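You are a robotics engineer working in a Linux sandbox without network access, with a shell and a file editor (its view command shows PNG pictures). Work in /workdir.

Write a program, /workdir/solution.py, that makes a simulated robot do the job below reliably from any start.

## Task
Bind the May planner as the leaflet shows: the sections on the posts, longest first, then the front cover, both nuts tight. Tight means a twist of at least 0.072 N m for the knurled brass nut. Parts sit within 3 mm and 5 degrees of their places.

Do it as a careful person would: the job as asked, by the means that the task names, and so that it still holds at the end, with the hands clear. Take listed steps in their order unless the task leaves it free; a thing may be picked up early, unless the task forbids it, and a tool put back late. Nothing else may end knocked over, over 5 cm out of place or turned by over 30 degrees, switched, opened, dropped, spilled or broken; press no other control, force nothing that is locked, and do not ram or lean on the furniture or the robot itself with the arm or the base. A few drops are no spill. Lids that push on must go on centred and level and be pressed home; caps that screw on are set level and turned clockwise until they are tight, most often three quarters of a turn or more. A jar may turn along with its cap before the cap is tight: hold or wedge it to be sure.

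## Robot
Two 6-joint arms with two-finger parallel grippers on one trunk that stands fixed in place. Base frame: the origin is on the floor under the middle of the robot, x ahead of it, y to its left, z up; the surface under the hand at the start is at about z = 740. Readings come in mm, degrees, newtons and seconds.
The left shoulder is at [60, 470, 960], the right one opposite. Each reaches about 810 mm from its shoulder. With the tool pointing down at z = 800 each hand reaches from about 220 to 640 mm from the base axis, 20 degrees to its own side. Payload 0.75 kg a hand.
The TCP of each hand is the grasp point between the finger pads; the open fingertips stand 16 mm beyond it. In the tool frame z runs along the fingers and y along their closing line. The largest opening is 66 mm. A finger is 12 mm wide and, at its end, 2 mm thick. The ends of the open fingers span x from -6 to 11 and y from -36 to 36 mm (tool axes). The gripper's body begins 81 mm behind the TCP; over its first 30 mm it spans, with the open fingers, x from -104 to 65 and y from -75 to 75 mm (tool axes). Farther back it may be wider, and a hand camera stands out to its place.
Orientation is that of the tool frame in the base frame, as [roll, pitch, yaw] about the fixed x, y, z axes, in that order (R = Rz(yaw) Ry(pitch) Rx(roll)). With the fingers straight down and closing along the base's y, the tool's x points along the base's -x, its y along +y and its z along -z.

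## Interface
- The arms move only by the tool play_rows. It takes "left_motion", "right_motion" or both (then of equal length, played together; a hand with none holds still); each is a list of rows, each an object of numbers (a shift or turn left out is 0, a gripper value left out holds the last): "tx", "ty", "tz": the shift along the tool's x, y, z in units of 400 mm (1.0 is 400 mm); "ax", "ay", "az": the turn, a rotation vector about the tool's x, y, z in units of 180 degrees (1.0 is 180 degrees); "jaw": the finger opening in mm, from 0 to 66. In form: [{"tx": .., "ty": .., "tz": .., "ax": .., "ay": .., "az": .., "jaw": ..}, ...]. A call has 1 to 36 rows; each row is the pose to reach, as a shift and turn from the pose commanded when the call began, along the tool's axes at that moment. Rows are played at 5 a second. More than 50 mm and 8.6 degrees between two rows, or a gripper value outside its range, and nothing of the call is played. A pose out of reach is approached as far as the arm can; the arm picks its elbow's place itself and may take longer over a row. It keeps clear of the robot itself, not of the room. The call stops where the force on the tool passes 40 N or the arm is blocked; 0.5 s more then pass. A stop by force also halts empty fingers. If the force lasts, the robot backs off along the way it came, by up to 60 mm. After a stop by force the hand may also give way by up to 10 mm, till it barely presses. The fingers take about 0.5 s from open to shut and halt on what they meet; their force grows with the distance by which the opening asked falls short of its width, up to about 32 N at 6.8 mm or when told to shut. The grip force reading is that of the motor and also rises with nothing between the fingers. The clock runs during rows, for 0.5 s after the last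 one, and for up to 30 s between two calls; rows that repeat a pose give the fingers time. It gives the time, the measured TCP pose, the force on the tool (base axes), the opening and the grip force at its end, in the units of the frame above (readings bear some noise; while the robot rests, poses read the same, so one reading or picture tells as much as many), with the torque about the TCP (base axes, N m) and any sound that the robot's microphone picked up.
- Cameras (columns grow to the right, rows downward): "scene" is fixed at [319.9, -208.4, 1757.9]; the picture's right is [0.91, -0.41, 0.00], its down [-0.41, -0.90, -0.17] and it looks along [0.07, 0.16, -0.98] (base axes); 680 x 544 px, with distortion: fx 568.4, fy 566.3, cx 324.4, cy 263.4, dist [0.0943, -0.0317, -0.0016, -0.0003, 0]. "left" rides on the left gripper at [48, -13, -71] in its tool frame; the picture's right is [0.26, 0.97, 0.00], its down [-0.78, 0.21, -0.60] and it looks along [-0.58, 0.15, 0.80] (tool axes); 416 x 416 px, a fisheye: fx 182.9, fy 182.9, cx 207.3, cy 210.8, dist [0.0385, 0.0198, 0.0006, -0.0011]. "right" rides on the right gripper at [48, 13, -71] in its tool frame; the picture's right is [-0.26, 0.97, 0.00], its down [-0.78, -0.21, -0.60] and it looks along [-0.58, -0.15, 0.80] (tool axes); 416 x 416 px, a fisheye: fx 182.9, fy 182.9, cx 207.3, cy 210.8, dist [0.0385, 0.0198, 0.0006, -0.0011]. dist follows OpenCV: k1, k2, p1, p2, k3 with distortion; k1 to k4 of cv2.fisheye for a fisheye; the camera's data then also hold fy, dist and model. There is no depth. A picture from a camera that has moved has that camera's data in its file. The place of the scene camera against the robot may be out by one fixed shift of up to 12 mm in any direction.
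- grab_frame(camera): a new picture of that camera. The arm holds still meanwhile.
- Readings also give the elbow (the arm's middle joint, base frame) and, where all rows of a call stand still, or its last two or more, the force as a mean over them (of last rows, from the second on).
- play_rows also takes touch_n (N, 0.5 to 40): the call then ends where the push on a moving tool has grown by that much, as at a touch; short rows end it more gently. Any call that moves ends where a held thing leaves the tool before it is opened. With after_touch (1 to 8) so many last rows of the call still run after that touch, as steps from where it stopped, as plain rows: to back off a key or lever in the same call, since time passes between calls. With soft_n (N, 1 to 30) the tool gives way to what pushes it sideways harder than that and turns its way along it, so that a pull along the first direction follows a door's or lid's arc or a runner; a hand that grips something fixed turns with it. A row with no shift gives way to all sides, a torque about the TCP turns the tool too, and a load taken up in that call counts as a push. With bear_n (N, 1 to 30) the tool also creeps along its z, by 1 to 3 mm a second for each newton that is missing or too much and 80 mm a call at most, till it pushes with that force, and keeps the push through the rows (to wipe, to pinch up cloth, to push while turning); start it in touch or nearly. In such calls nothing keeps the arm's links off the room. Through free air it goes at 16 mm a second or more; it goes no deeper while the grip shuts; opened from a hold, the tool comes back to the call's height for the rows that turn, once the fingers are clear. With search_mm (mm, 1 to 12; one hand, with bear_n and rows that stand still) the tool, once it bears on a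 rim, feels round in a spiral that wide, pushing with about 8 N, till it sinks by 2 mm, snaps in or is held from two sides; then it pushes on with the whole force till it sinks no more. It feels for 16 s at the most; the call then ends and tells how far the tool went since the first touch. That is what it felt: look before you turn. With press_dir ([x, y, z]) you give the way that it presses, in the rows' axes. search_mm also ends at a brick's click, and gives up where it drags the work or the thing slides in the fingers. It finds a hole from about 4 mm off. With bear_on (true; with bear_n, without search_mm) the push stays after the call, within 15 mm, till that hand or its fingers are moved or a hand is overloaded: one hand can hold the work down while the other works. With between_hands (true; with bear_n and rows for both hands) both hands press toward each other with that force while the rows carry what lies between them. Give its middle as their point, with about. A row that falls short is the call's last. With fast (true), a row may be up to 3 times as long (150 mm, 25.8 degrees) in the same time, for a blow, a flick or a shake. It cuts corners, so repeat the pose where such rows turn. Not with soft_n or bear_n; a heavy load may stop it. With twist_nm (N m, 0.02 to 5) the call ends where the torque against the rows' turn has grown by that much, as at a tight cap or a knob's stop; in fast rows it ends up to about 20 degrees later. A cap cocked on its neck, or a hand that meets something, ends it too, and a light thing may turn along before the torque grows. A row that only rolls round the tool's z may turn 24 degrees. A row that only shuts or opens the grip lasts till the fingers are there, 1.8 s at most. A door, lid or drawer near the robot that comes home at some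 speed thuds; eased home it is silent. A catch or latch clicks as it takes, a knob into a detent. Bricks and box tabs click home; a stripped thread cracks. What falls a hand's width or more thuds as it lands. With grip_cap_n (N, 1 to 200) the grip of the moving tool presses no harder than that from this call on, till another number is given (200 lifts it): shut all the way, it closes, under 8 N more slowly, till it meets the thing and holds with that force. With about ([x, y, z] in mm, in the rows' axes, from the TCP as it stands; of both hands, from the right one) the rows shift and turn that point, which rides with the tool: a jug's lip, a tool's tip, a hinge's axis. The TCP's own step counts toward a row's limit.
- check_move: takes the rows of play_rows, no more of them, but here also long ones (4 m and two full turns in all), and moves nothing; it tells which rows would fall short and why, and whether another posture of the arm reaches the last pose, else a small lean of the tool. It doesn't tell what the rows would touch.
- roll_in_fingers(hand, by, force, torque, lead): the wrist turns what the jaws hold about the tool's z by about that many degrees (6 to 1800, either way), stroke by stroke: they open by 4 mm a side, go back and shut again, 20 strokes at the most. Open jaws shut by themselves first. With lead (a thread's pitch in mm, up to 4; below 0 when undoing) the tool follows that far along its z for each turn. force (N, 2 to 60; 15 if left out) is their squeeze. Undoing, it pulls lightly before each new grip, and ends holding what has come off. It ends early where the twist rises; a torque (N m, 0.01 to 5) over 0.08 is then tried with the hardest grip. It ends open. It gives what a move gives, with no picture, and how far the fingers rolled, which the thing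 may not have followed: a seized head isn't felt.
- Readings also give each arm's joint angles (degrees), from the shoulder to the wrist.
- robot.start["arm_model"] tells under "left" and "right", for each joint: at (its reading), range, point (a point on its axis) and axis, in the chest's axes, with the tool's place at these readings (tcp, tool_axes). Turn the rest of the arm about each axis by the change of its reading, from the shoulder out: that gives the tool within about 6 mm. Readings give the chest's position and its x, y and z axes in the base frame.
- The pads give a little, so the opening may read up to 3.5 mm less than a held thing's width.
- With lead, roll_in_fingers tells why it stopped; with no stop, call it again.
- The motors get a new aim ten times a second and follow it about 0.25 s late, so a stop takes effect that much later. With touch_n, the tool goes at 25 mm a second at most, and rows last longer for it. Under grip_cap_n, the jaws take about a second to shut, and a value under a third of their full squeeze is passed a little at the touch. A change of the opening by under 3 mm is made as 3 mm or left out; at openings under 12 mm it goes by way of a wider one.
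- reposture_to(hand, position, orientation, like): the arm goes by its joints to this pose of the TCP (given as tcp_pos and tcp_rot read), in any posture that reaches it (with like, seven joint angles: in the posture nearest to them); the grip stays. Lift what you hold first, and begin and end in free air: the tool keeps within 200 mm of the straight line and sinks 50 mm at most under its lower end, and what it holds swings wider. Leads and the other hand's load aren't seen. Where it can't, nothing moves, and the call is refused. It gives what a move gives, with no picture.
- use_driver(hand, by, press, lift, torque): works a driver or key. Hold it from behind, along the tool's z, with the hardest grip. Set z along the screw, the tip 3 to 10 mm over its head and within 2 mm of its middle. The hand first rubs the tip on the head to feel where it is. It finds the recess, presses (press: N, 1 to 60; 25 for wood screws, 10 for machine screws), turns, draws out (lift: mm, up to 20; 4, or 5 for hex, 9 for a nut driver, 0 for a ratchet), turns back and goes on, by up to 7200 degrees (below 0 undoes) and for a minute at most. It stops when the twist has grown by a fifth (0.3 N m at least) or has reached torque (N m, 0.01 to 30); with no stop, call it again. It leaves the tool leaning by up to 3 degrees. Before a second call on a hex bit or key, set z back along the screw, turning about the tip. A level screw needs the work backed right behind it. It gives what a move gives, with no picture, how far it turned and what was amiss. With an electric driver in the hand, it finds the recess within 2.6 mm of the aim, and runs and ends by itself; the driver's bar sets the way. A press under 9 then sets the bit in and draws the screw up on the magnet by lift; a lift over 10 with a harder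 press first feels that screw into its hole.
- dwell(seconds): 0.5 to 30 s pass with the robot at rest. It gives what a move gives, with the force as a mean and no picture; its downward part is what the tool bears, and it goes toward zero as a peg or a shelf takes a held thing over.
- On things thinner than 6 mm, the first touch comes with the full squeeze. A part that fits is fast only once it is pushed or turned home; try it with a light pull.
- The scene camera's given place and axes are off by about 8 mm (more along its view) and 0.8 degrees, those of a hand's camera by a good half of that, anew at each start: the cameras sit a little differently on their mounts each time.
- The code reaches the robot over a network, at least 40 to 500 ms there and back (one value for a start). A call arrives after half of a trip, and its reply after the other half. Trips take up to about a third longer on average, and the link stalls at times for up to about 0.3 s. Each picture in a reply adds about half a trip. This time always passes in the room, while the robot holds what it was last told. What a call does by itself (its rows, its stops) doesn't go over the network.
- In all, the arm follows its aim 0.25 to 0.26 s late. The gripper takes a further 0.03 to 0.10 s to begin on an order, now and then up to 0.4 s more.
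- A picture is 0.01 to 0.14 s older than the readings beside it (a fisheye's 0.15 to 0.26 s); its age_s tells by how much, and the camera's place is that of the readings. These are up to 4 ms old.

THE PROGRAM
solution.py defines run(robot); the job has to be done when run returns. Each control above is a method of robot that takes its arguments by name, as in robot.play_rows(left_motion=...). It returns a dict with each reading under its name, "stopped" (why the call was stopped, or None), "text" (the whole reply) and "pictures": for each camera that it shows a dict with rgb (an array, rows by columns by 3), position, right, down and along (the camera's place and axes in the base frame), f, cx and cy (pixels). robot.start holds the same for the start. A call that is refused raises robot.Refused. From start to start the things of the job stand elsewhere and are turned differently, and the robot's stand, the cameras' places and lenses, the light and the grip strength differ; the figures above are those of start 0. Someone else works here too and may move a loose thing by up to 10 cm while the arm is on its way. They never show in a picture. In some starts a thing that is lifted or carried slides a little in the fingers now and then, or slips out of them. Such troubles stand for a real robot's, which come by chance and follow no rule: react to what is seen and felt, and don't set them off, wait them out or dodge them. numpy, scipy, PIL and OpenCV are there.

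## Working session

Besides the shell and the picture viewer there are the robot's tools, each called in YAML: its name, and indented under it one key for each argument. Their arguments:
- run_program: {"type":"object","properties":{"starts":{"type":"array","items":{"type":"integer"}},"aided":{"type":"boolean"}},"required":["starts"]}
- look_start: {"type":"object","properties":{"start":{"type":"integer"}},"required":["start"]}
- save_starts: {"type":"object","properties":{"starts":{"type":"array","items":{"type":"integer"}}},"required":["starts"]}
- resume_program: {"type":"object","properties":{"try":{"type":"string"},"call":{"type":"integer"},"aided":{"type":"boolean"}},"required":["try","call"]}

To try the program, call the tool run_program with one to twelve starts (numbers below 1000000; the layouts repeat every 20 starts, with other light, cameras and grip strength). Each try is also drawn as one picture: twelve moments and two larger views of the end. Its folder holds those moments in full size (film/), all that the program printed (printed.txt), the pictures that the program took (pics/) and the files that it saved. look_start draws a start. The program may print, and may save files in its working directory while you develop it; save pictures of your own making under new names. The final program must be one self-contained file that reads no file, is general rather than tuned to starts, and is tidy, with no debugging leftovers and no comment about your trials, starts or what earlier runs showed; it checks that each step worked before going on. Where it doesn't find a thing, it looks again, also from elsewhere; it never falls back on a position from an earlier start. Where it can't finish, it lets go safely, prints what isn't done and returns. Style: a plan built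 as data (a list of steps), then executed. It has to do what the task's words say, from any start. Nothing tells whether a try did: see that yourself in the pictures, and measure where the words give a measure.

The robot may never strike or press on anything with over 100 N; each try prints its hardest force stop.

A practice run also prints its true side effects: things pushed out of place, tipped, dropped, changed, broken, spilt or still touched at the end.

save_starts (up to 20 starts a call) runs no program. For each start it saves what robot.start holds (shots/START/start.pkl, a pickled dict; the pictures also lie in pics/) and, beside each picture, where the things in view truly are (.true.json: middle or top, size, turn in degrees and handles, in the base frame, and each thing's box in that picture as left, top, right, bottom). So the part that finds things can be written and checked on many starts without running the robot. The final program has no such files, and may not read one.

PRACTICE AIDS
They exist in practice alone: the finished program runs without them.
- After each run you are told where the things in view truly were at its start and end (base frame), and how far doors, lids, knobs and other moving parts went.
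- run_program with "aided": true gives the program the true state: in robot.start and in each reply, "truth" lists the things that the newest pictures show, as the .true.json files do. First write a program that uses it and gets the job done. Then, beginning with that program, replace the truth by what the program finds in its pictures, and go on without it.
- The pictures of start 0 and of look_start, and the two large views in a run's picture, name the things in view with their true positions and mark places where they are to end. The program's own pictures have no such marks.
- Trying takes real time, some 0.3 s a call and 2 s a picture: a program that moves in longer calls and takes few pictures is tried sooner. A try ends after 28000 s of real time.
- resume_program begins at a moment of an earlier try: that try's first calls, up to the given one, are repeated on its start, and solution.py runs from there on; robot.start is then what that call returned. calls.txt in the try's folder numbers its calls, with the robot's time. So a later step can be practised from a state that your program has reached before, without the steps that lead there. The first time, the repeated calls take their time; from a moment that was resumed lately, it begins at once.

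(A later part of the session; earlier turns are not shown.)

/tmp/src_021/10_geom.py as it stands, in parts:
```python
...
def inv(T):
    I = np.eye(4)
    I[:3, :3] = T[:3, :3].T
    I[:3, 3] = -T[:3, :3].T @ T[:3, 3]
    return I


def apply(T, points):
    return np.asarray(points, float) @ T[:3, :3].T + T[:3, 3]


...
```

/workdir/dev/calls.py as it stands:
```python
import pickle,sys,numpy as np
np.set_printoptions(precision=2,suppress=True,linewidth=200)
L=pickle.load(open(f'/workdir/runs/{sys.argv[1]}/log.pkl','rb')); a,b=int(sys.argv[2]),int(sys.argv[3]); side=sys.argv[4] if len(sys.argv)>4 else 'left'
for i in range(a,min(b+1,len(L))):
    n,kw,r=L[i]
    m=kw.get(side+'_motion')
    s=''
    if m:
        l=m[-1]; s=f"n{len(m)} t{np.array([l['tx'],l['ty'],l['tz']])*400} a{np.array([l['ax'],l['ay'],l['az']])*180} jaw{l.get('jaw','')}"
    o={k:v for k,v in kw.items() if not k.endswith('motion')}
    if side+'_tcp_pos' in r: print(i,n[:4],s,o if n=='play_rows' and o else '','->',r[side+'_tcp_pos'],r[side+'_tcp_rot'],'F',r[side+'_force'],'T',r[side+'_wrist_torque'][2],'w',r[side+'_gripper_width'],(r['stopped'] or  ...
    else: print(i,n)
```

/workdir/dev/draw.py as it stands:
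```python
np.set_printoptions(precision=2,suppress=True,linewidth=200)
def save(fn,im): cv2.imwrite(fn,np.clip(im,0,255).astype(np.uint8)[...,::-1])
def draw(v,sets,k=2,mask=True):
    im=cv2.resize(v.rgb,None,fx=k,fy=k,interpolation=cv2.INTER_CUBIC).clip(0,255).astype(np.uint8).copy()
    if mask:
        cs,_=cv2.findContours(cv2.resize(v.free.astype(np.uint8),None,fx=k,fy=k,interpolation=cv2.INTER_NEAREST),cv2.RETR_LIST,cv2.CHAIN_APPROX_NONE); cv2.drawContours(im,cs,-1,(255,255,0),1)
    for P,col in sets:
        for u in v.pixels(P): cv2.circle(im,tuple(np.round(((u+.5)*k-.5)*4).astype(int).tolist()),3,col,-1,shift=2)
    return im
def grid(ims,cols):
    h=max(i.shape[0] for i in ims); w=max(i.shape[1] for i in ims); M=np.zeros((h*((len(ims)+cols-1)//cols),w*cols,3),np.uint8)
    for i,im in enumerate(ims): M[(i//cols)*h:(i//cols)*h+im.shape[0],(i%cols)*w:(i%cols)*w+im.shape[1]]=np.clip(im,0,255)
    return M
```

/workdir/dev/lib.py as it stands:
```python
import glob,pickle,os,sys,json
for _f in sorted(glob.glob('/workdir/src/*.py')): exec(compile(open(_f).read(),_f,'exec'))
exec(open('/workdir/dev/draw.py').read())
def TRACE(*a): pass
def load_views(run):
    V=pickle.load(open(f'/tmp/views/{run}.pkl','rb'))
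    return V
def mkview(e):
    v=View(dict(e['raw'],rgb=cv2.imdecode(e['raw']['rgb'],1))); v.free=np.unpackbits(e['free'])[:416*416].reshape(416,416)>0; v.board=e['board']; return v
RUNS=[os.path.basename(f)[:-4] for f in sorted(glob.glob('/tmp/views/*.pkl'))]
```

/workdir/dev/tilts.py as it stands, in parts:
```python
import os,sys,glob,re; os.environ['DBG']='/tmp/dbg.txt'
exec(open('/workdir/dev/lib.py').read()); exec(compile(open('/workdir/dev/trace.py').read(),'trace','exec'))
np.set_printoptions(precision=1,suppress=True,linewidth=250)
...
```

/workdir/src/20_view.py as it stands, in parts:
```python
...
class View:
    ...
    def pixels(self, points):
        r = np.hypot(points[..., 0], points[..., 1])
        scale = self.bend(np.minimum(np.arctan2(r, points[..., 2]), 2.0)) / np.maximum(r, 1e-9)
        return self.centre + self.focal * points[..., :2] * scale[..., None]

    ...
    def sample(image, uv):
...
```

```bash
cd /workdir; grep -B16 -A6 "692/117\] SETBACK" runs/023_start33/dbg.txt | cut -c1-190; python dev/calls.py 023_start33 680 694 left | cut -c1-210; grep -B12 -A2 "770/126\] SETBACK" runs/023_start33/dbg.txt | cut -c1-190;  grep -B12 -A12 "581/92\] SETBACK" runs/023_start34/dbg.txt | cut -c1-190
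```

```text
[592/117]   centre [1.1 0.2 2.2] [-1.6  1.9  0.3]
[595/117] stroke 706.5087628540227 14.2 0.030096046763845315 [-2.   0.5  7.3] [68.55 86.54 53.86] [0.05 0.29]
[598/117]   centre [ 1.   0.5 -0.8] [-0.1 -0.5 -0.1]
[601/117] stroke 976.5087628540227 14.2 0.01526270896930628 [-1.3  0.3  5.6] [67.8  86.59 52.46] [-0.1   0.47]
[604/117]   centre [ 1.4  0.  -1.2] [-0.3 -0.8  0.5]
[605/117]   centre [ 1.5  0.  -1.2] [ 1.  -0.6  0.5]
[606/117]   centre [ 0.6  0.6 -1.2] [ 0.3 -0.5 -0.8]
[609/117] stroke 1246.5087628540227 14.2 0.04444129833093613 [ 0.  -0.7  6. ] [66.27 86.17 51.46] [-0.59  0.43]
[612/117]   centre [ 0.6  1.2 -1.3] [ 0.1 -0.9 -0.2]
[615/117] stroke 1516.5087628540227 14.2 0.012513900640817215 [-0.2 -1.   5.5] [66.8  86.42 50.86] [-0.45  0.27]
[618/117]   centre [-0.3  0.9 -1.2] [-0.3 -0.1 -0.7]
[621/117] stroke 1786.5087628540227 14.2 0.05871061813209851 [ 0.1 -0.9  6. ] [65.83 86.09 50.26] [-0.72  0.53]
[624/117]   centre [ 1.2  0.8 -1.4] [ 1.6 -0.7 -0.5]
[625/117]   centre [ 0.9  0.6 -1.3] [ 1.6 -0.8 -0.4]
[628/117] stroke 2056.5087628540227 14.2 0.03978883129122813 [ 2.1 -2.4  2.9] [66.96 86.58 50.06] [-0.62  0.11]
[631/117]   centre [-0.5  0.1 -1. ] [ 1.1 -1.2  0.3]
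[692/117] SETBACK stopped in row 3 (left hand): the held thing left the tool; the commanded pose is now the measured one
[702/119] track left 113/142 0.10 at [ -3. 378. 170.] inn [-7.2 -5.6 -1.8  0.   0.1  0.2] sig [0.7 0.4 0.3]
[702/119] track right 128/144 0.08 at [  -0. -376.  174.] inn [-2.8 -6.  -1.6 -0.   0.   0.3] sig [0.5 0.3 0.2]
[702/119] board [395.2  75.9 750.5   0.    0.   -0.3]
[704/120] track left 175/175 0.07 at [ 72.  81. 123.] inn [-0.1 -0.4  0.3 -0.1  0.1  0.1] sig [0.2 0.1 0.1]
[706/121] track left 121/121 0.07 at [70. 86. 94.] inn [ 0.1 -0.1 -0.1 -0.   0.  -0.1] sig [0.1 0.1 0.1]
[706/121] bears 0.25437993
680 play n3 t[0. 0. 0.] a[ 0.  -0.   3.5] jaw  -> [458.7, 165.9, 816.1] [-175.7, -0.7, 131.2] F [2.7, -2.2, 5.4] T 0.07 w 14.9 
681 play n3 t[0. 0. 0.] a[-0.  -0.   3.5] jaw  -> [458.6, 166.1, 815.9] [-175.6, -0.4, 127.3] F [2.4, -1.4, 5.7] T 0.07 w 14.9 
682 play n3 t[0. 0. 0.] a[ 0.  -0.   3.5] jaw  -> [458.5, 166.4, 815.8] [-175.6, -0.2, 124.0] F [1.7, -1.4, 6.7] T -0.03 w 14.6 
683 play n3 t[0. 0. 0.] a[ 0.  -0.   3.5] jaw  -> [458.6, 166.5, 815.6] [-175.7, -0.1, 120.4] F [0.5, -0.1, 6.0] T 0.02 w 14.2 
684 play n3 t[0. 0. 0.] a[ 0.  -0.   3.5] jaw  -> [458.5, 166.8, 815.5] [-175.7, 0.1, 116.9] F [0.7, -1.3, 4.7] T 0.05 w 14.2 
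685 play n3 t[0. 0. 0.] a[ 0.  -0.   3.5] jaw  -> [458.4, 167.0, 815.5] [-175.7, 0.3, 113.7] F [0.6, 0.2, 4.7] T 0.1 w 14.0 
686 play n3 t[0. 0. 0.] a[ 0.  -0.   3.5] jaw  -> [458.2, 167.3, 815.7] [-175.7, 0.5, 110.2] F [0.0, 0.7, 3.0] T 0.2 w 14.2 
687 play n3 t[0. 0. 0.] a[-0.  -0.   3.5] jaw  -> [458.3, 167.6, 815.6] [-175.7, 0.7, 106.8] F [0.5, 0.3, 6.9] T 0.14 w 14.2 
688 play n3 t[0. 0. 0.] a[ 0.  -0.   3.5] jaw  -> [458.1, 168.2, 815.3] [-175.7, 1.0, 103.3] F [-0.8, 0.4, 6.4] T 0.13 w 14.2 
689 play n3 t[0. 0. 0.] a[ 0.  -0.   3.5] jaw  -> [458.3, 168.6, 815.2] [-175.8, 1.2, 99.7] F [1.1, 0.3, 8.7] T 0.02 w 14.2 
690 play n3 t[0. 0. 0.] a[-0.  -0.   3.5] jaw  -> [459.4, 172.5, 814.7] [-175.7, 1.2, 95.8] F [-1.1, 3.3, 5.6] T -0.13 w 10.1 
691 play n3 t[0. 0. 0.] a[-0.  -0.   3.5] jaw  -> [459.3, 173.0, 814.5] [-175.7, 1.3, 93.2] F [-1.4, 4.0, 4.1] T 0.12 w 9.4 
692 play n3 t[0. 0. 0.] a[-0.  -0.   3.5] jaw  -> [461.4, 176.3, 814.8] [-175.7, 1.6, 89.7] F [0.2, 0.3, 2.2] T 0.04 w 0.0 stopped in row 3 (left hand): the held thing left the tool; the commanded pose is now t
693 play n6 t[0. 0. 0.] a[0. 0. 0.] jaw25.0  -> [462.3, 177.4, 815.0] [-175.8, 1.5, 89.7] F [-0.8, 0.0, 0.7] T 0.01 w 25.0 
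694 play n3 t[ -1.84   3.71 -27.75] a[-1.57 -0.57 -0.18] jaw  -> [462.0, 177.3, 831.2] [-175.9, 1.7, 89.6] F [-0.2, -0.6, -1.6] T 0.0 w 25.0 
[759/124]   low [-0.3  0.  14.5] yaw 0.07 push 1.0 lag 0.7
[760/124]   low [-0.  -0.1 12.5] yaw 0.07 push -0.1 lag 0.1
[761/124]   low [-0.5  0.3  9.7] yaw 0.07 push 0.0 lag 0.0
[762/124]   low [-0.7  0.4  8. ] yaw 0.07 push 1.0 lag 0.0
[763/124]   low [-0.5  0.4  7.5] yaw 0.07 push 4.5 lag 1.0
[764/124]   low [-0.4  0.3  7.5] yaw 0.07 push 5.6 lag 2.3
[764/124] short 7.474696387835689
[766/125] nutfit left 35/36 0.34 inn [-0.4  0.1  0.1  0.   0.  -0. ] sig [0.1 0.1 0.2 0.1 0.1 0.1]
[766/125] in hand [2.43 0.06 4.24]
[770/126] track left 137/137 0.08 at [ 70.   9. 103.] inn [-1.  -0.5 -0.3  0.2 -0.1  0.7] sig [0.2 0.2 0.1]
[770/126] nutfit left 28/36 0.81 inn [-2.4 -0.4 -0.1  0.  -0.   0. ] sig [0.2 0.1 0.2 0.1 0.1 0.1]
[770/126] in hand [ 4.85 -0.33  4.31]
[770/126] SETBACK the nut has shifted in the fingers
[771/126]   low [-0.3 -2.4 13.2] yaw -0.30 push 0.0 lag 0.0
[772/126]   low [-0.9 -1.7 10. ] yaw -0.40 push -0.5 lag 0.3
[569/90]   low [ 0.1 -0.7 15.1] yaw 0.19 push -0.8 lag 0.5
[570/90]   low [ 0.4 -1.2 14.8] yaw 0.08 push 0.1 lag 2.2
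[571/90]   low [-0.4  0.3 10.9] yaw 0.09 push -1.3 lag 0.0
[572/90]   low [-0.4  0.4  9.6] yaw 0.09 push -0.1 lag 0.2
[573/90]   low [-0.9  0.8  7.9] yaw -0.01 push -0.8 lag 0.0
[574/90]   low [-0.8  0.7  7.8] yaw -0.01 push 2.3 lag 1.4
[575/90]   low [ 0.5 -1.   7.6] yaw -0.12 push 4.9 lag 2.4
[575/90] short 7.568776231177907
[577/91] nutfit left 34/36 0.20 inn [-1.4 -0.   0.1 -0.   0.  -0. ] sig [0.1 0.1 0.2 0.1 0.1 0.1]
[577/91] in hand [ 3.43 -0.04  4.25]
[581/92] track left 96/96 0.08 at [ 73.  10. 101.] inn [-0.2 -0.3 -0.6  0.2 -0.1  0.5] sig [0.2 0.3 0.2]
[581/92] nutfit left 14/36 0.50 inn [-2.9 -0.8  0.   0.   0.  -0. ] sig [0.1 0.1 0.2 0.1 0.1 0.1]
[581/92] SETBACK the nut isn't where it was
[582/92]   low [-2.6 -2.1 16.3] yaw 0.04 push 0.0 lag 0.0
[583/92]   low [-2.1 -2.4 10.6] yaw -0.07 push -0.1 lag 0.0
[584/92]   low [-1.3 -1.4  8.4] yaw -0.28 push 3.3 lag 1.3
[585/92]   low [-1.1 -0.9  7.6] yaw -0.49 push 7.9 lag 3.7
[596/94] track left 107/129 0.09 at [ -3. 373. 173.] inn [-7.2 -0.1 -1.1 -0.   0.2  0.6] sig [0.7 0.3 0.2]
[596/94] track right 126/141 0.08 at [  -1. -376.  175.] inn [-1.4 -0.4 -0.8  0.  -0.   0.6] sig [0.6 0.3 0.2]
[596/94] board [394.4  80.2 750.1   0.    0.   -0.5]
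[598/95] track left 91/98 0.08 at [-45.  47. 123.] inn [-0.  -0.2  0.2  0.  -0.1 -0. ] sig [0.4 0.4 0.2]
[598/95] nut? [-55. -27.   6.] [-54.68 -27.27  10.96] 36 36 0.3278744485173532 0.29490966
[598/95] nut? [  30. -215.    6.] [  29.17 -218.49   12.94] 17 31 0.30924995692211776 0.22482766
[598/95] nut? [-34. 294.   6.] [-29.32 298.24  13.17] 17 36 0.39303553723663176 0.2036061
[598/95] nut? [-128.  294.    6.] [-123.45  298.93   13.07] 14 36 0.29763553361138667 0.17654745
```

```bash
cd /workdir; grep -B9 -A18 "410/84\] SETBACK" runs/023_start32/dbg.txt | cut -c1-190; python dev/calls.py 023_start32 403 412 left | cut -c1-200;  python dev/calls.py 023_start32 403 412 right | cut -c1-200; for s in 33 34 39 20; do grep -A7 "step bring the posts" runs/023_start$s/dbg.txt | cut -c1-190; done
```

```text
[395/83]   low [-0.2 -0.7  0.6] yaw -0.29 push 7.3 lag 0.0
[396/83]   low [ 0.5 -1.4  0.3] yaw -0.26 push 9.8 lag 0.0
[399/84] track left 122/138 0.21 at [50. 51. 68.] inn [-0.2  0.   0.1  0.   0.   0. ] sig [0.1 0.3 0.1]
[399/84] seated left 97/146 0.15 inn [-0.4  0.3  0.4 -0.4  0.5  0.7] sig [0.  0.2 0.2 0.2 0.4 0.1]
[402/84] step bring the posts within upright reach
[406/84] slide [399.9 320.4 769.7] F[-2. -0.  0.]  [ 398.3 -397.3  770. ] F[-2.  0.  1.] 
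[407/84] slide [400.1 320.3 769.4] F[-3.  1.  2.]  [ 399.3 -396.8  767.7] F[-2. -0.  0.] 
[408/84] slide [400.4 320.4 769.3] F[-5.  3.  9.]  [ 399.7 -396.6  767.2] F[-3. -2.  3.] 
[409/84] slide [400.5 320.4 769.2] F[-5.  2. 10.]  [ 399.9 -396.6  767. ] F[-5. -3. 11.] 
[410/84] SETBACK stopped in row 12 (left hand): the force on the tool passed its limit at 40 N (the readings are from after the stop); the commanded pose is now the measured one
[425/86] track left 131/152 0.18 at [  3. 368. 177.] inn [4.5 2.1 1.8 0.2 0.  0. ] sig [0.5 0.3 0.2]
[425/86] track right 122/140 0.10 at [   1. -379.  176.] inn [ 3.6  3.5  1.9 -0.3  0.1 -0.2] sig [0.6 0.3 0.2]
[425/86] board [396.  -32.8 747.1   0.    0.    0.1]
[429/86] slide [398.7 326.7 770.5] F[2. 0. 0.]  [ 398.8 -392.8  768.6] F[-2.  0.  1.] 
[430/86] slide [398.8 327.4 769.5] F[-3.  1.  7.]  [ 398.8 -392.7  767.7] F[-2. -1.  3.] 
[431/86] slide [398.9 327.4 769.5] F[-1. -0.  6.]  [ 398.9 -393.   767.5] F[-5. -1. 10.] 
[432/86] slide [403.7 316.8 769.1] F[-9. 20. 12.]  [ 403.3 -379.4  768. ] F[ -9. -19.   9.] 
[433/86] slide [405.4 325.  768.9] F[ 3. 12. -0.] [-1.8  9.8  0.2] [ 410.6 -370.9  768.3] F[ -0. -22.  -2.] [-7.5  9.5 -0.3]
[434/86] slide [404.3 347.2 768.9] F[ 2. 12. -6.] [-0.8  5.5  0.2] [ 409.4 -348.9  768.3] F[ -2. -23.   7.] [-6.6  5.4 -0.3]
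[435/86] slide [402.5 366.5 769.4] F[ 2. 12. -4.] [ 0.9  4.2 -0.3] [ 408.5 -329.4  767.9] F[ -1. -25.  10.] [-5.9  3.9  0.1]
[436/86] slide [402.7 387.3 769.5] F[ 3. 12. -5.] [ 0.6  1.3 -0.4] [ 404.6 -308.6  768. ] F[ -1. -26.  10.] [-2.2  1.   0. ]
[437/86] slide [402.6 403.6 769.4] F[ 3. 10.  0.] [ 0.6  3.  -0.3] [ 402.6 -292.1  767.9] F[ -3. -27.  12.] [-0.4  2.5  0.1]
[438/86] slide [402.4 426.8 769.1] F[-2. 13. -4.] [ 0.7 -2.2  0. ] [ 401.9 -268.1  767.8] F[ -2. -23.   9.] [ 0.  -3.5  0.2]
[439/86] slide [402.4 426.7 768.9] F[-6. 16.  6.] [ 0.7 -2.1  0.2] [ 401.8 -267.9  767.9] F[  4. -17.  -2.] [ 0.1 -3.7  0.1]
[440/86] slide [402.7 436.2 771.5] F[-0. -1. -0.]  [ 402.2 -277.8  769.9] F[ 2.  1. -1.] 
[444/88] track left 129/147 0.20 at [ -3. 371. 175.] inn [-5.1 -8.5  2.4  0.5 -0.   0.1] sig [0.6 0.3 0.2]
[444/88] track right 128/143 0.13 at [   3. -378.  177.] inn [-3.3 -8.3  1.1  0.4  0.2  0.2] sig [0.5 0.3 0.2]
[444/88] board [394.2  78.4 747.2   0.    0.   -0.1]
403 play n18 t[-31.19   7.3   99.72] a[-4.44 -0.76 89.55] jaw66.0  -> [399.4, 321.5, 833.7] [-156.8, 0.6, 179.6] F [0.3, -0.1, 0.1] T 0.01 w 66.0 
404 play n14 t[-0.36 19.2  47.49] a[ 0.01 -0.06  0.2 ] jaw  -> [400.3, 319.9, 782.6] [-156.9, 0.5, 179.5] F [0.7, -0.3, 0.4] T 0.01 w 66.0 
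405 play n7 t[-1.18  7.1   7.91] a[ 0.1  -0.38 -0.3 ] jaw  -> [400.2, 320.2, 772.9] [-156.6, 1.1, 179.2] F [0.0, -0.1, 1.2] T -0.03 w 66.0 
406 play n2 t[-3.53 -1.88  1.59] a[-0.2  -0.08  0.03] jaw  -> [399.9, 320.4, 769.7] [-156.7, 0.7, 178.9] F [-1.5, -0.3, 0.2] T -0.04 w 66.0 
407 play n2 t[-0.21  0.25  1.85] a[ 0.16 -0.07  0.15] jaw  -> [400.1, 320.3, 769.4] [-156.7, 0.6, 179.0] F [-3.1, 1.4, 2.5] T -0.01 w 66.0 
408 play n1 t[0.04 0.8  1.85] a[-0. -0. -0.] jaw  -> [400.4, 320.4, 769.3] [-156.6, 0.6, 179.1] F [-5.4, 2.9, 9.1] T 0.08 w 66.0 
409 play n2 t[0. 0. 0.] a[-0.  0. -0.] jaw  -> [400.5, 320.4, 769.2] [-156.6, 0.6, 179.2] F [-4.7, 2.3, 9.7] T 0.08 w 66.0 
410 play n12 t[  0.39 -42.74  15.22] a[ 0.04  0.3  -0.07] jaw  -> [404.4, 315.9, 768.8] [-157.7, -0.6, -177.2] F [-2.1, 2.4, 6.9] T 0.01 w 66.0 stopped in row 12 (left hand): the force on the tool pas
411 play n6 t[0. 0. 0.] a[0. 0. 0.] jaw66.0  -> [404.4, 316.0, 768.9] [-157.6, -0.6, -177.2] F [-0.7, 1.9, 4.3] T -0.02 w 66.0 
412 play n3 t[ -2.6   -9.31 -19.94] a[ 0.48 -0.88  0.44] jaw  -> [405.6, 315.8, 785.2] [-157.6, -0.3, -177.2] F [0.9, -0.2, -1.7] T -0.01 w 66.0 
403 play n18 t[-22.65  -6.23 101.06] a[  3.35  -0.1  -89.49] jaw66.0  -> [401.6, -396.2, 834.4] [159.0, 1.8, -179.1] F [0.5, -1.0, 0.9] T -0.03 w 66.0 
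404 play n14 t[  3.01 -21.1   47.02] a[ 0.15 -0.03  0.17] jaw  -> [401.1, -396.0, 783.1] [159.0, 1.9, -178.6] F [-0.3, 0.1, 0.2] T 0.01 w 66.0 
405 play n7 t[ 1.26 -5.36  8.83] a[ 0.11 -0.06  0.5 ] jaw  -> [399.3, -398.4, 772.9] [159.1, 2.0, -179.5] F [-0.1, 0.5, 0.9] T -0.02 w 66.0 
406 play n2 t[-3.79  3.95  2.04] a[ 0.    0.3  -1.39] jaw  -> [398.3, -397.3, 770.0] [159.2, 1.5, -178.6] F [-1.9, 0.3, 0.6] T -0.03 w 66.0 
407 play n2 t[-0.86 -0.54  1.88] a[-0.05 -0.27  0.24] jaw  -> [399.3, -396.8, 767.7] [159.2, 1.4, -178.5] F [-2.1, -0.5, 0.5] T 0.0 w 66.0 
408 play n1 t[ 0.07 -0.72  1.89] a[-0. -0. -0.] jaw  -> [399.7, -396.6, 767.2] [159.2, 1.5, -178.5] F [-2.8, -1.8, 3.2] T -0.03 w 66.0 
409 play n2 t[ 0.07 -0.72  1.89] a[-0. -0. -0.] jaw  -> [399.9, -396.6, 767.0] [159.2, 1.5, -178.5] F [-5.4, -2.8, 11.1] T -0.12 w 66.0 
410 play n12 t[-4.96 45.8   6.67] a[-0.46 -1.17 -0.04] jaw  -> [405.0, -379.7, 767.4] [159.9, 2.0, 178.9] F [-0.5, -0.5, 0.9] T 0.0 w 66.0 stopped in row 12 (left hand): the force on the tool passed i
411 play   -> [405.0, -379.7, 767.4] [159.8, 2.0, 178.9] F [0.1, -0.8, 0.4] T 0.03 w 66.0 
412 play   -> [405.1, -379.8, 767.4] [159.8, 2.0, 178.9] F [0.0, -0.2, 0.1] T 0.02 w 66.0 
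[515/109] step bring the posts within upright reach
[519/109] slide [404.7 320.2 776.2] F[-2.  0.  2.]  [ 402.  -402.2  770.3] F[-1.  1.  2.] 
[520/109] slide [405.6 320.4 775.1] F[-1.  1.  1.]  [ 402.1 -402.6  768.2] F[-1.  1.  1.] 
[521/109] slide [406.7 320.2 773.5] F[-1.  1.  1.]  [ 402.3 -402.8  767.7] F[-5. -1.  7.] 
[522/109] slide [406.9 320.2 772.5] F[-3.  3.  6.]  [ 402.2 -402.9  767.5] F[-5.  0.  8.] 
[523/109] slide [409.6 304.2 772.1] F[-11.  20.  15.]  [ 406.1 -386.8  767.1] F[ -4. -17.   1.] 
[524/109] slide [410.8 314.8 771.5] F[ 2. 10. -2.] [-2.1  9.1  0.6] [ 411.7 -376.1  767.4] F[  2. -19.  -3.] [-6.6  9.  -0.3]
[525/109] slide [408.6 342.4 771.7] F[ 3. 12. -4.] [-0.8  1.2  0.4] [ 406.8 -348.7  767.3] F[  0. -19.  -3.] [-2.7  1.3 -0.2]
[388/79] step bring the posts within upright reach
[392/79] slide [400.3 321.2 776.3] F[ 1. -0.  1.]  [ 400.7 -396.1  768.3] F[-1. -1.  0.] 
[393/79] slide [399.5 321.9 773.9] F[0. 1. 1.]  [ 400.9 -396.1  767.6] F[-2. -1.  2.] 
[394/79] slide [399.2 321.8 772.1] F[-1.  0.  2.]  [ 401.2 -396.6  767.3] F[-8. -1. 14.] 
[395/79] slide [399.3 321.9 771.8] F[-4.  1.  8.]  [ 401.3 -396.6  767.3] F[-6. -2. 15.] 
[396/79] slide [404.1 308.8 771.4] F[-12.  22.  18.]  [ 406.1 -386.7  767. ] F[-10. -21.   8.] 
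[397/79] slide [406.1 320.3 771.1] F[ 3. 12. -3.] [-2.5  7.8  0.3] [ 412.4 -375.1  766.7] F[ -3. -22.   4.] [-7.2  7.7  0.3]
[398/79] slide [406.5 346.9 771.2] F[ 2. 14. -3.] [-3.4  0.5  0.2] [ 408.2 -348.8  767. ] F[  1. -23.   1.] [-4.   0.7  0. ]
[374/78] step bring the posts within upright reach
[378/78] slide [403.8 322.6 768.1] F[-1.  1.  4.]  [ 401.5 -397.9  764.8] F[-1. -1.  0.] 
[379/78] slide [403.8 322.7 768.1] F[0. 0. 4.]  [ 402.1 -398.1  764.5] F[-4. -1.  4.] 
[380/78] slide [403.9 322.7 768.1] F[-2.  1.  9.]  [ 402.3 -398.   764.4] F[-4. -2.  5.] 
[381/78] slide [408.7 304.7 767.1] F[-9. 18. 13.]  [ 407.6 -381.3  764.8] F[ -5. -17.   2.] 
[382/78] slide [409.1 315.9 767.1] F[ 2. 10. -3.] [-0.6  8.1  0. ] [ 412.  -369.6  765.4] F[ -1. -19.  -1.] [-4.7  7.6 -0.6]
[383/78] slide [409.3 339.6 767.1] F[ 3.  9. -3.] [-0.9  3.7  0. ] [ 410.3 -345.5  764.4] F[ -2. -20.   4.] [-3.3  2.8  0.4]
[384/78] slide [408.6 360.9 767.5] F[ 2.  9. -2.] [-0.4  1.7 -0.4] [ 409.  -323.9  763.7] F[ -3. -22.   4.] [-2.3  0.5  1.1]
[395/78] step bring the posts within upright reach
[399/78] slide [398.2 314.9 767.2] F[-1.  0.  1.]  [ 407.6 -413.8  775.2] F[-2. -1.  9.] 
[400/78] slide [398.  314.9 764.8] F[-3.  1.  0.]  [ 407.6 -413.8  775.1] F[-3. -0.  7.] 
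[401/78] slide [398.2 314.8 764.5] F[-2.  3.  4.]  [ 407.7 -413.8  775.1] F[-2. -2.  8.] 
[402/78] slide [402.5 298.3 763.8] F[-10.  19.  14.]  [ 406.8 -384.9  774.1] F[ -4. -10.   0.] 
[403/78] slide [402.  302.2 764.2] F[ 3.  6. -5.] [-0.  14.9 -0.4] [ 410.3 -382.   773. ] F[ -1. -17.   4.] [-3.9 15.9  1.1]
[404/78] slide [402.  329.2 764.1] F[ 2.  9. -2.] [-0.5  6.8 -0.3] [ 409.5 -355.8  773.5] F[ -1. -15.  -2.] [-3.4  8.6  0.6]
[405/78] slide [402.  350.9 764.2] F[ 3.  7. -4.] [-1.   3.9 -0.4] [ 410.4 -335.4  773.6] F[ -4. -20.   9.] [-4.7  7.   0.5]
```

```bash
cd /workdir; sed -n '/281\/56\] SETBACK/,/step put the pink/p' runs/023_start33/dbg.txt | grep -v " tab " | cut -c1-150 | head -90; python dev/replay.py 023_start33 "[61,62,63,71,72,79]" 3 1
```

```text
[281/56] SETBACK stopped in row 29 (right hand): the held thing left the tool; the commanded pose is now the measured one
[288/58] track left 124/151 0.12 at [  2. 380. 175.] inn [ 4.8 -8.7 -2.1  0.2 -0.  -0.2] sig [0.6 0.3 0.3]
[288/58] track right 128/146 0.11 at [  -1. -374.  175.] inn [ 1.1 -7.4 -1.2 -0.3  0.1 -0.3] sig [0.5 0.3 0.2]
[288/58] board [397.7 -41.3 752.1   0.    0.    0.2]
[290/59] track left 127/156 0.10 at [  1. 374. 176.] inn [ 0.  -0.   0.3  0.   0.   0. ] sig [0.4 0.2 0.2]
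[293/60] track right 128/146 0.09 at [  -0. -375.  175.] inn [-0.1 -0.   0.  -0.  -0.   0. ] sig [0.4 0.2 0.2]
[296/61] track left 123/160 0.12 at [ -4. 178. 147.] inn [-0.9  1.3 -0.5  0.1  0.8 -1.4] sig [0.3 0.6 0.2]
[299/62] leaf left 163/163 0.13 inn [ 1.4 -1.5 -2.1 -0.7 11.   0.6] sig [0.  0.1 0.1 0.2 0.3 0.1]
[301/63] leaf left 165/165 0.13 inn [-0.5 -2.3  1.4 -0.9  0.4 -0.3] sig [0.  0.1 0.1 0.1 0.3 0. ]
[302/63]   low [-0.7 -2.4 15.3] yaw 0.23 push 0.0 lag 0.0
[303/63]   low [-1.2 -2.7 14.6] yaw -0.14 push 1.3 lag 2.8
[304/63]   low [-1.1 -2.3 13.6] yaw -0.57 push 3.7 lag 4.8
[305/63]   low [-1.  -2.4 12.6] yaw -0.26 push 5.5 lag 6.5
[306/63] SETBACK the fingers missed the red section
[317/65] track left 122/149 0.11 at [ -2. 381. 173.] inn [-0.5 -7.5 -2.9  0.1 -0.1 -0. ] sig [0.7 0.3 0.3]
[317/65] track right 128/146 0.10 at [  -2. -374.  175.] inn [-1.2 -7.4 -3.2 -0.1 -0.  -0. ] sig [0.5 0.3 0.2]
[317/65] board [400.7 -43.1 751.    0.    0.    0. ]
[319/66] track left 119/151 0.11 at [ -2. 375. 173.] inn [-0.2  0.  -0.1  0.  -0.   0. ] sig [0.5 0.3 0.2]
[322/67] track right 128/146 0.09 at [   0. -375.  175.] inn [ 0.1 -0.1  0.1  0.   0.  -0. ] sig [0.4 0.2 0.2]
[325/68] track left 138/174 0.12 at [ -2. 177. 153.] inn [-1.6 -3.8  0.5 -0.6  0.5  0.2] sig [0.3 0.5 0.2]
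[328/69] track left 204/228 0.11 at [ 46.  48. 122.] inn [ 0.9 -0.8  0.3 -0.4 -0.8  1.3] sig [0.1 0.2 0.1]
[330/70] track left 183/198 0.09 at [52. 48. 75.] inn [-0.4 -0.2  0.  -0.   0.  -0.3] sig [0.1 0.1 0.1]
[334/71] leaf left 167/167 0.13 inn [ 0.8 -0.3 -1.6 -0.2 -0.3  0.7] sig [0.1 0.1 0.1 0.2 0.5 0. ]
[336/72] leaf left 165/165 0.13 inn [ 0.5  0.2 -0.4  0.3 -0.1  0.3] sig [0.  0.1 0.1 0.1 0.3 0. ]
[337/72]   low [-0.7  0.3 11.8] yaw 0.09 push 0.0 lag 0.0
[338/72]   low [-0.6 -0.  11.7] yaw -0.02 push 4.1 lag 3.4
[339/72] SETBACK the fingers missed the red section
[350/74] track left 120/151 0.08 at [  2. 380. 173.] inn [ 0.  -7.  -1.9  0.   0.1 -0. ] sig [0.6 0.3 0.3]
[350/74] track right 126/144 0.10 at [  -1. -375.  175.] inn [-0.9 -6.5 -1.9 -0.1  0.  -0.1] sig [0.5 0.3 0.2]
[350/74] board [400.7 -43.1 751.    0.    0.    0. ]
[352/75] track left 123/155 0.15 at [  0. 375. 176.] inn [ 0.1 -0.2 -0.1 -0.1  0.   0. ] sig [0.4 0.2 0.2]
[355/76] track right 128/146 0.11 at [   1. -375.  175.] inn [-0.1 -0.1  0.1 -0.   0.   0. ] sig [0.3 0.2 0.2]
[358/77] track left 135/166 0.11 at [ -4. 177. 150.] inn [ 0.   0.2  0.1 -0.   0.  -0. ] sig [0.2 0.4 0.1]
[361/78] leaf left 167/167 0.12 inn [ 0.8 -0.1 -1.7 -0.3 -0.3  0.7] sig [0.  0.1 0.1 0.2 0.5 0. ]
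[363/79] leaf left 166/166 0.12 inn [ 0.4 -0.  -0.2  0.2 -0.3  0.2] sig [0.  0.1 0.1 0.1 0.3 0. ]
[364/79]   low [-2.2 -0.  10. ] yaw -0.31 push 0.0 lag 0.0
[365/79]   low [-1.5 -0.9 10.2] yaw -0.29 push 6.4 lag 3.6
[366/79] SETBACK the fingers missed the red section
[377/81] track left 120/149 0.12 at [  0. 381. 173.] inn [-0.3 -6.9 -1.3  0.1  0.   0. ] sig [0.6 0.3 0.3]
[377/81] track right 130/148 0.11 at [  -1. -375.  177.] inn [-1.1 -6.5 -1.7 -0.  -0.  -0. ] sig [0.5 0.3 0.2]
[377/81] board [400.7 -43.1 751.    0.    0.    0. ]
[379/82] track left 126/157 0.13 at [  1. 375. 175.] inn [-0.4 -0.2  0.1 -0.   0.1 -0. ] sig [0.3 0.2 0.2]
[382/83] track right 124/142 0.11 at [  -1. -376.  172.] inn [-0.1  0.4 -0.   0.   0.   0. ] sig [0.3 0.2 0.2]
[385/84] track left 133/164 0.11 at [ -3. 177. 148.] inn [-0.1  0.  -0.2 -0.   0.   0. ] sig [0.2 0.3 0.1]
[388/85] leaf left 167/167 0.12 inn [ 1.1 -0.2 -1.9 -0.2 -0.1  0.7] sig [0.  0.1 0.1 0.2 0.5 0. ]
[390/86] leaf left 165/165 0.13 inn [ 0.7 -0.1 -0.1  0.2 -0.2  0.2] sig [0.  0.1 0.1 0.1 0.3 0. ]
[391/86]   low [ 0.7 -4.6 14.3] yaw -0.29 push 0.0 lag 0.0
[392/86]   low [-2.2 -1.   8.7] yaw -0.27 push -0.8 lag 0.0
[393/86]   low [-2.3 -0.6  6.5] yaw -0.30 push 0.5 lag 1.4
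[394/86]   low [-2.9 -0.6  4.3] yaw -0.44 push 0.9 lag 0.5
[395/86]   low [-2.4 -0.8  3.9] yaw 0.06 push 1.0 lag 0.0
[396/86]   low [-1.5 -0.6  3. ] yaw 0.04 push 2.0 lag 0.0
[397/86]   low [-1.6 -0.7  2.9] yaw -0.06 push 3.4 lag 1.4
[398/86]   low [-1.1 -0.2  2.4] yaw -0.01 push 5.8 lag 2.1
[399/86] grip 54.2 [   1.9  -52.7   11.9  119.2 -120.    20.5]
[403/87] held left 128/145 0.16 inn [ 2.6  0.1 -1.6 -0.2 -0.2 -0.1] sig [0.  0.1 0.1 0.1 0.2 0. ]
[403/87] track left 165/179 0.08 at [57. 50. 99.] inn [ 0.2  0.1  0.8 -0.3 -0.1  0.1] sig [0.1 0.2 0.1]
[405/88] held left 124/145 0.20 inn [ 0.  -0.  -0.   0.1  0.  -0. ] sig [0.  0.1 0.1 0.1 0.2 0. ]
[405/88] track left 157/171 0.08 at [49. 45. 83.] inn [-0.3 -0.2  0.9 -0.3 -0.1  0. ] sig [0.1 0.1 0.1]
[405/88]   low [-0.1 -2.8 16.2] yaw -0.55 push 0.0 lag 0.0
[406/88]   low [-2.8 -1.9 11.5] yaw -0.45 push -1.1 lag 0.0
[407/88]   low [1.1 1.  7.9] yaw 0.42 push -0.5 lag 0.0
[408/88]   low [-0.2  0.   5.7] yaw 0.23 push -0.6 lag 0.3
[409/88]   low [-0.3  0.2  4.5] yaw 0.03 push -0.2 lag 0.6
[410/88]   low [-0.2 -0.1  3.5] yaw 0.03 push 0.6 lag 1.0
[411/88]   low [-0.2 -0.1  1.4] yaw 0.03 push -0.9 lag 0.2
[412/88]   low [-0.2 -0.4  0.4] yaw -0.14 push -0.7 lag 0.5
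[413/89] held left 138/145 0.18 inn [-0.  -0.   0.   0.  -0.1  0. ] sig [0.  0.1 0.1 0.1 0.2 0. ]
[413/89] track left 104/118 0.07 at [50. 47. 67.] inn [ 0.2  0.1  0.9 -0.1 -0.1 -0.1] sig [0.1 0.5 0.1]
[413/89] holes [ 0.9  0.1 -2.2  0.7  0.2 -3.3] push -0.7
[415/90] held left 142/145 0.17 inn [ 0.   0.1 -0.  -0.1  0.1  0. ] sig [0.  0.1 0.  0.1 0.2 0. ]
[415/90] track left 78/92 0.08 at [48. 48. 60.] inn [-0.1 -0.1 -0.8  0.1  0.  -0.1] sig [0.1 0.6 0.1]
[415/90] holes [ -1.1   0.6  -9.4  -1.4   0.6 -10.5] push -0.6
[415/90]   low [-1.3  0.5  7.5] yaw -0.23 push -0.6 lag 0.0
[416/90]   low [-1.3  0.3  4.6] yaw -0.53 push 0.3 lag 0.5
[417/90]   low [-0.2 -0.4  2.8] yaw -0.15 push -1.2 lag 2.0
[418/90]   low [ 0.1 -0.9  0.9] yaw -0.12 push 0.8 lag 2.5
[419/90]   low [ 0.1 -1.   0.7] yaw -0.02 push 4.6 lag 2.7
[422/91] track left 153/166 0.09 at [49. 49. 74.] inn [-0.3  0.2  0.6 -0.2 -0.1 -0. ] sig [0.1 0.2 0.1]
[422/91] seated left 155/165 0.23 inn [ 0.8 -0.6  0.6 -0.3  0.  -0.2] sig [0.  0.1 0.1 0.1 0.3 0. ]
[425/91] step put the pink section on the posts
Trying to put the red section on the posts: stopped in row 29 (right hand): the held thing left the tool; the commanded pose is now the measured one
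Trying to put the red section on the posts: the fingers missed the red section
Trying to put the red section on the posts: the fingers missed the red section
Trying to put the red section on the posts: the fingers missed the red section
Trying to screw the first nut tight: stopped in row 3 (left hand): the held thing left the tool; the commanded pose is now the measured one
Trying to screw the second nut tight: the nut has shifted in the fingers
The planner is bound.
```

View /tmp/m.png

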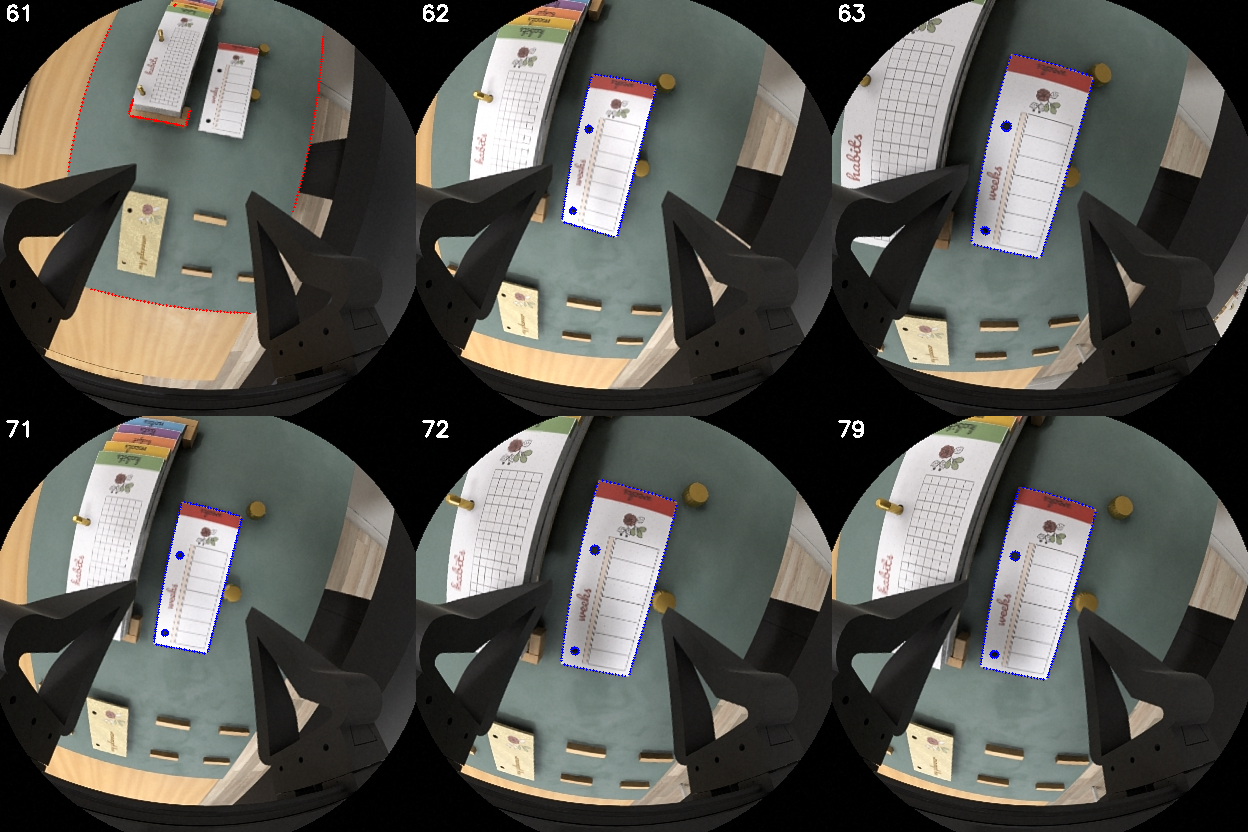

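```bash
cd /workdir; for s in 20 23 26 27 29 32 33 34 35 36 37 39; do echo 023_start$s; done | xargs -P2 -n1 python dev/views.py >/dev/null 2>&1; cat > /tmp/t5.py <<'EOF'
exec(open('/workdir/dev/lib.py').read())
V=load_views('023_start35'); ims=[]
for e in V:
    if e['n']>=99 and e['side']=='left':
        v=mkview(e); 
        nf=[f for f in e['fits'] if f[0]=='nutfit']
        P=apply(nf[0][1],(0,0,-6)) if nf else apply(v.board,(-42,80,7))
        uv=v.pixels(P); d=np.linalg.norm(P); r=int(22*183/d)+6
        if not v.sample(v.free,uv[None])[0]: continue
        c=cv2.getRectSubPix(v.rgb,(2*r,2*r),tuple(map(float,uv))); c=cv2.resize(c,(300,300),interpolation=cv2.INTER_CUBIC).clip(0,255).astype(np.uint8).copy()
        eye=inv(v.board)[:3,3]-apply(inv(v.board),P)
        cv2.putText(c,f"{e['n']} {eye.round(0)}",(3,15),0,.5,(255,255,255)); ims.append(c)
save('/tmp/m.png',grid(ims,6))
EOF
python /tmp/t5.py
```

```text
(no output)
```

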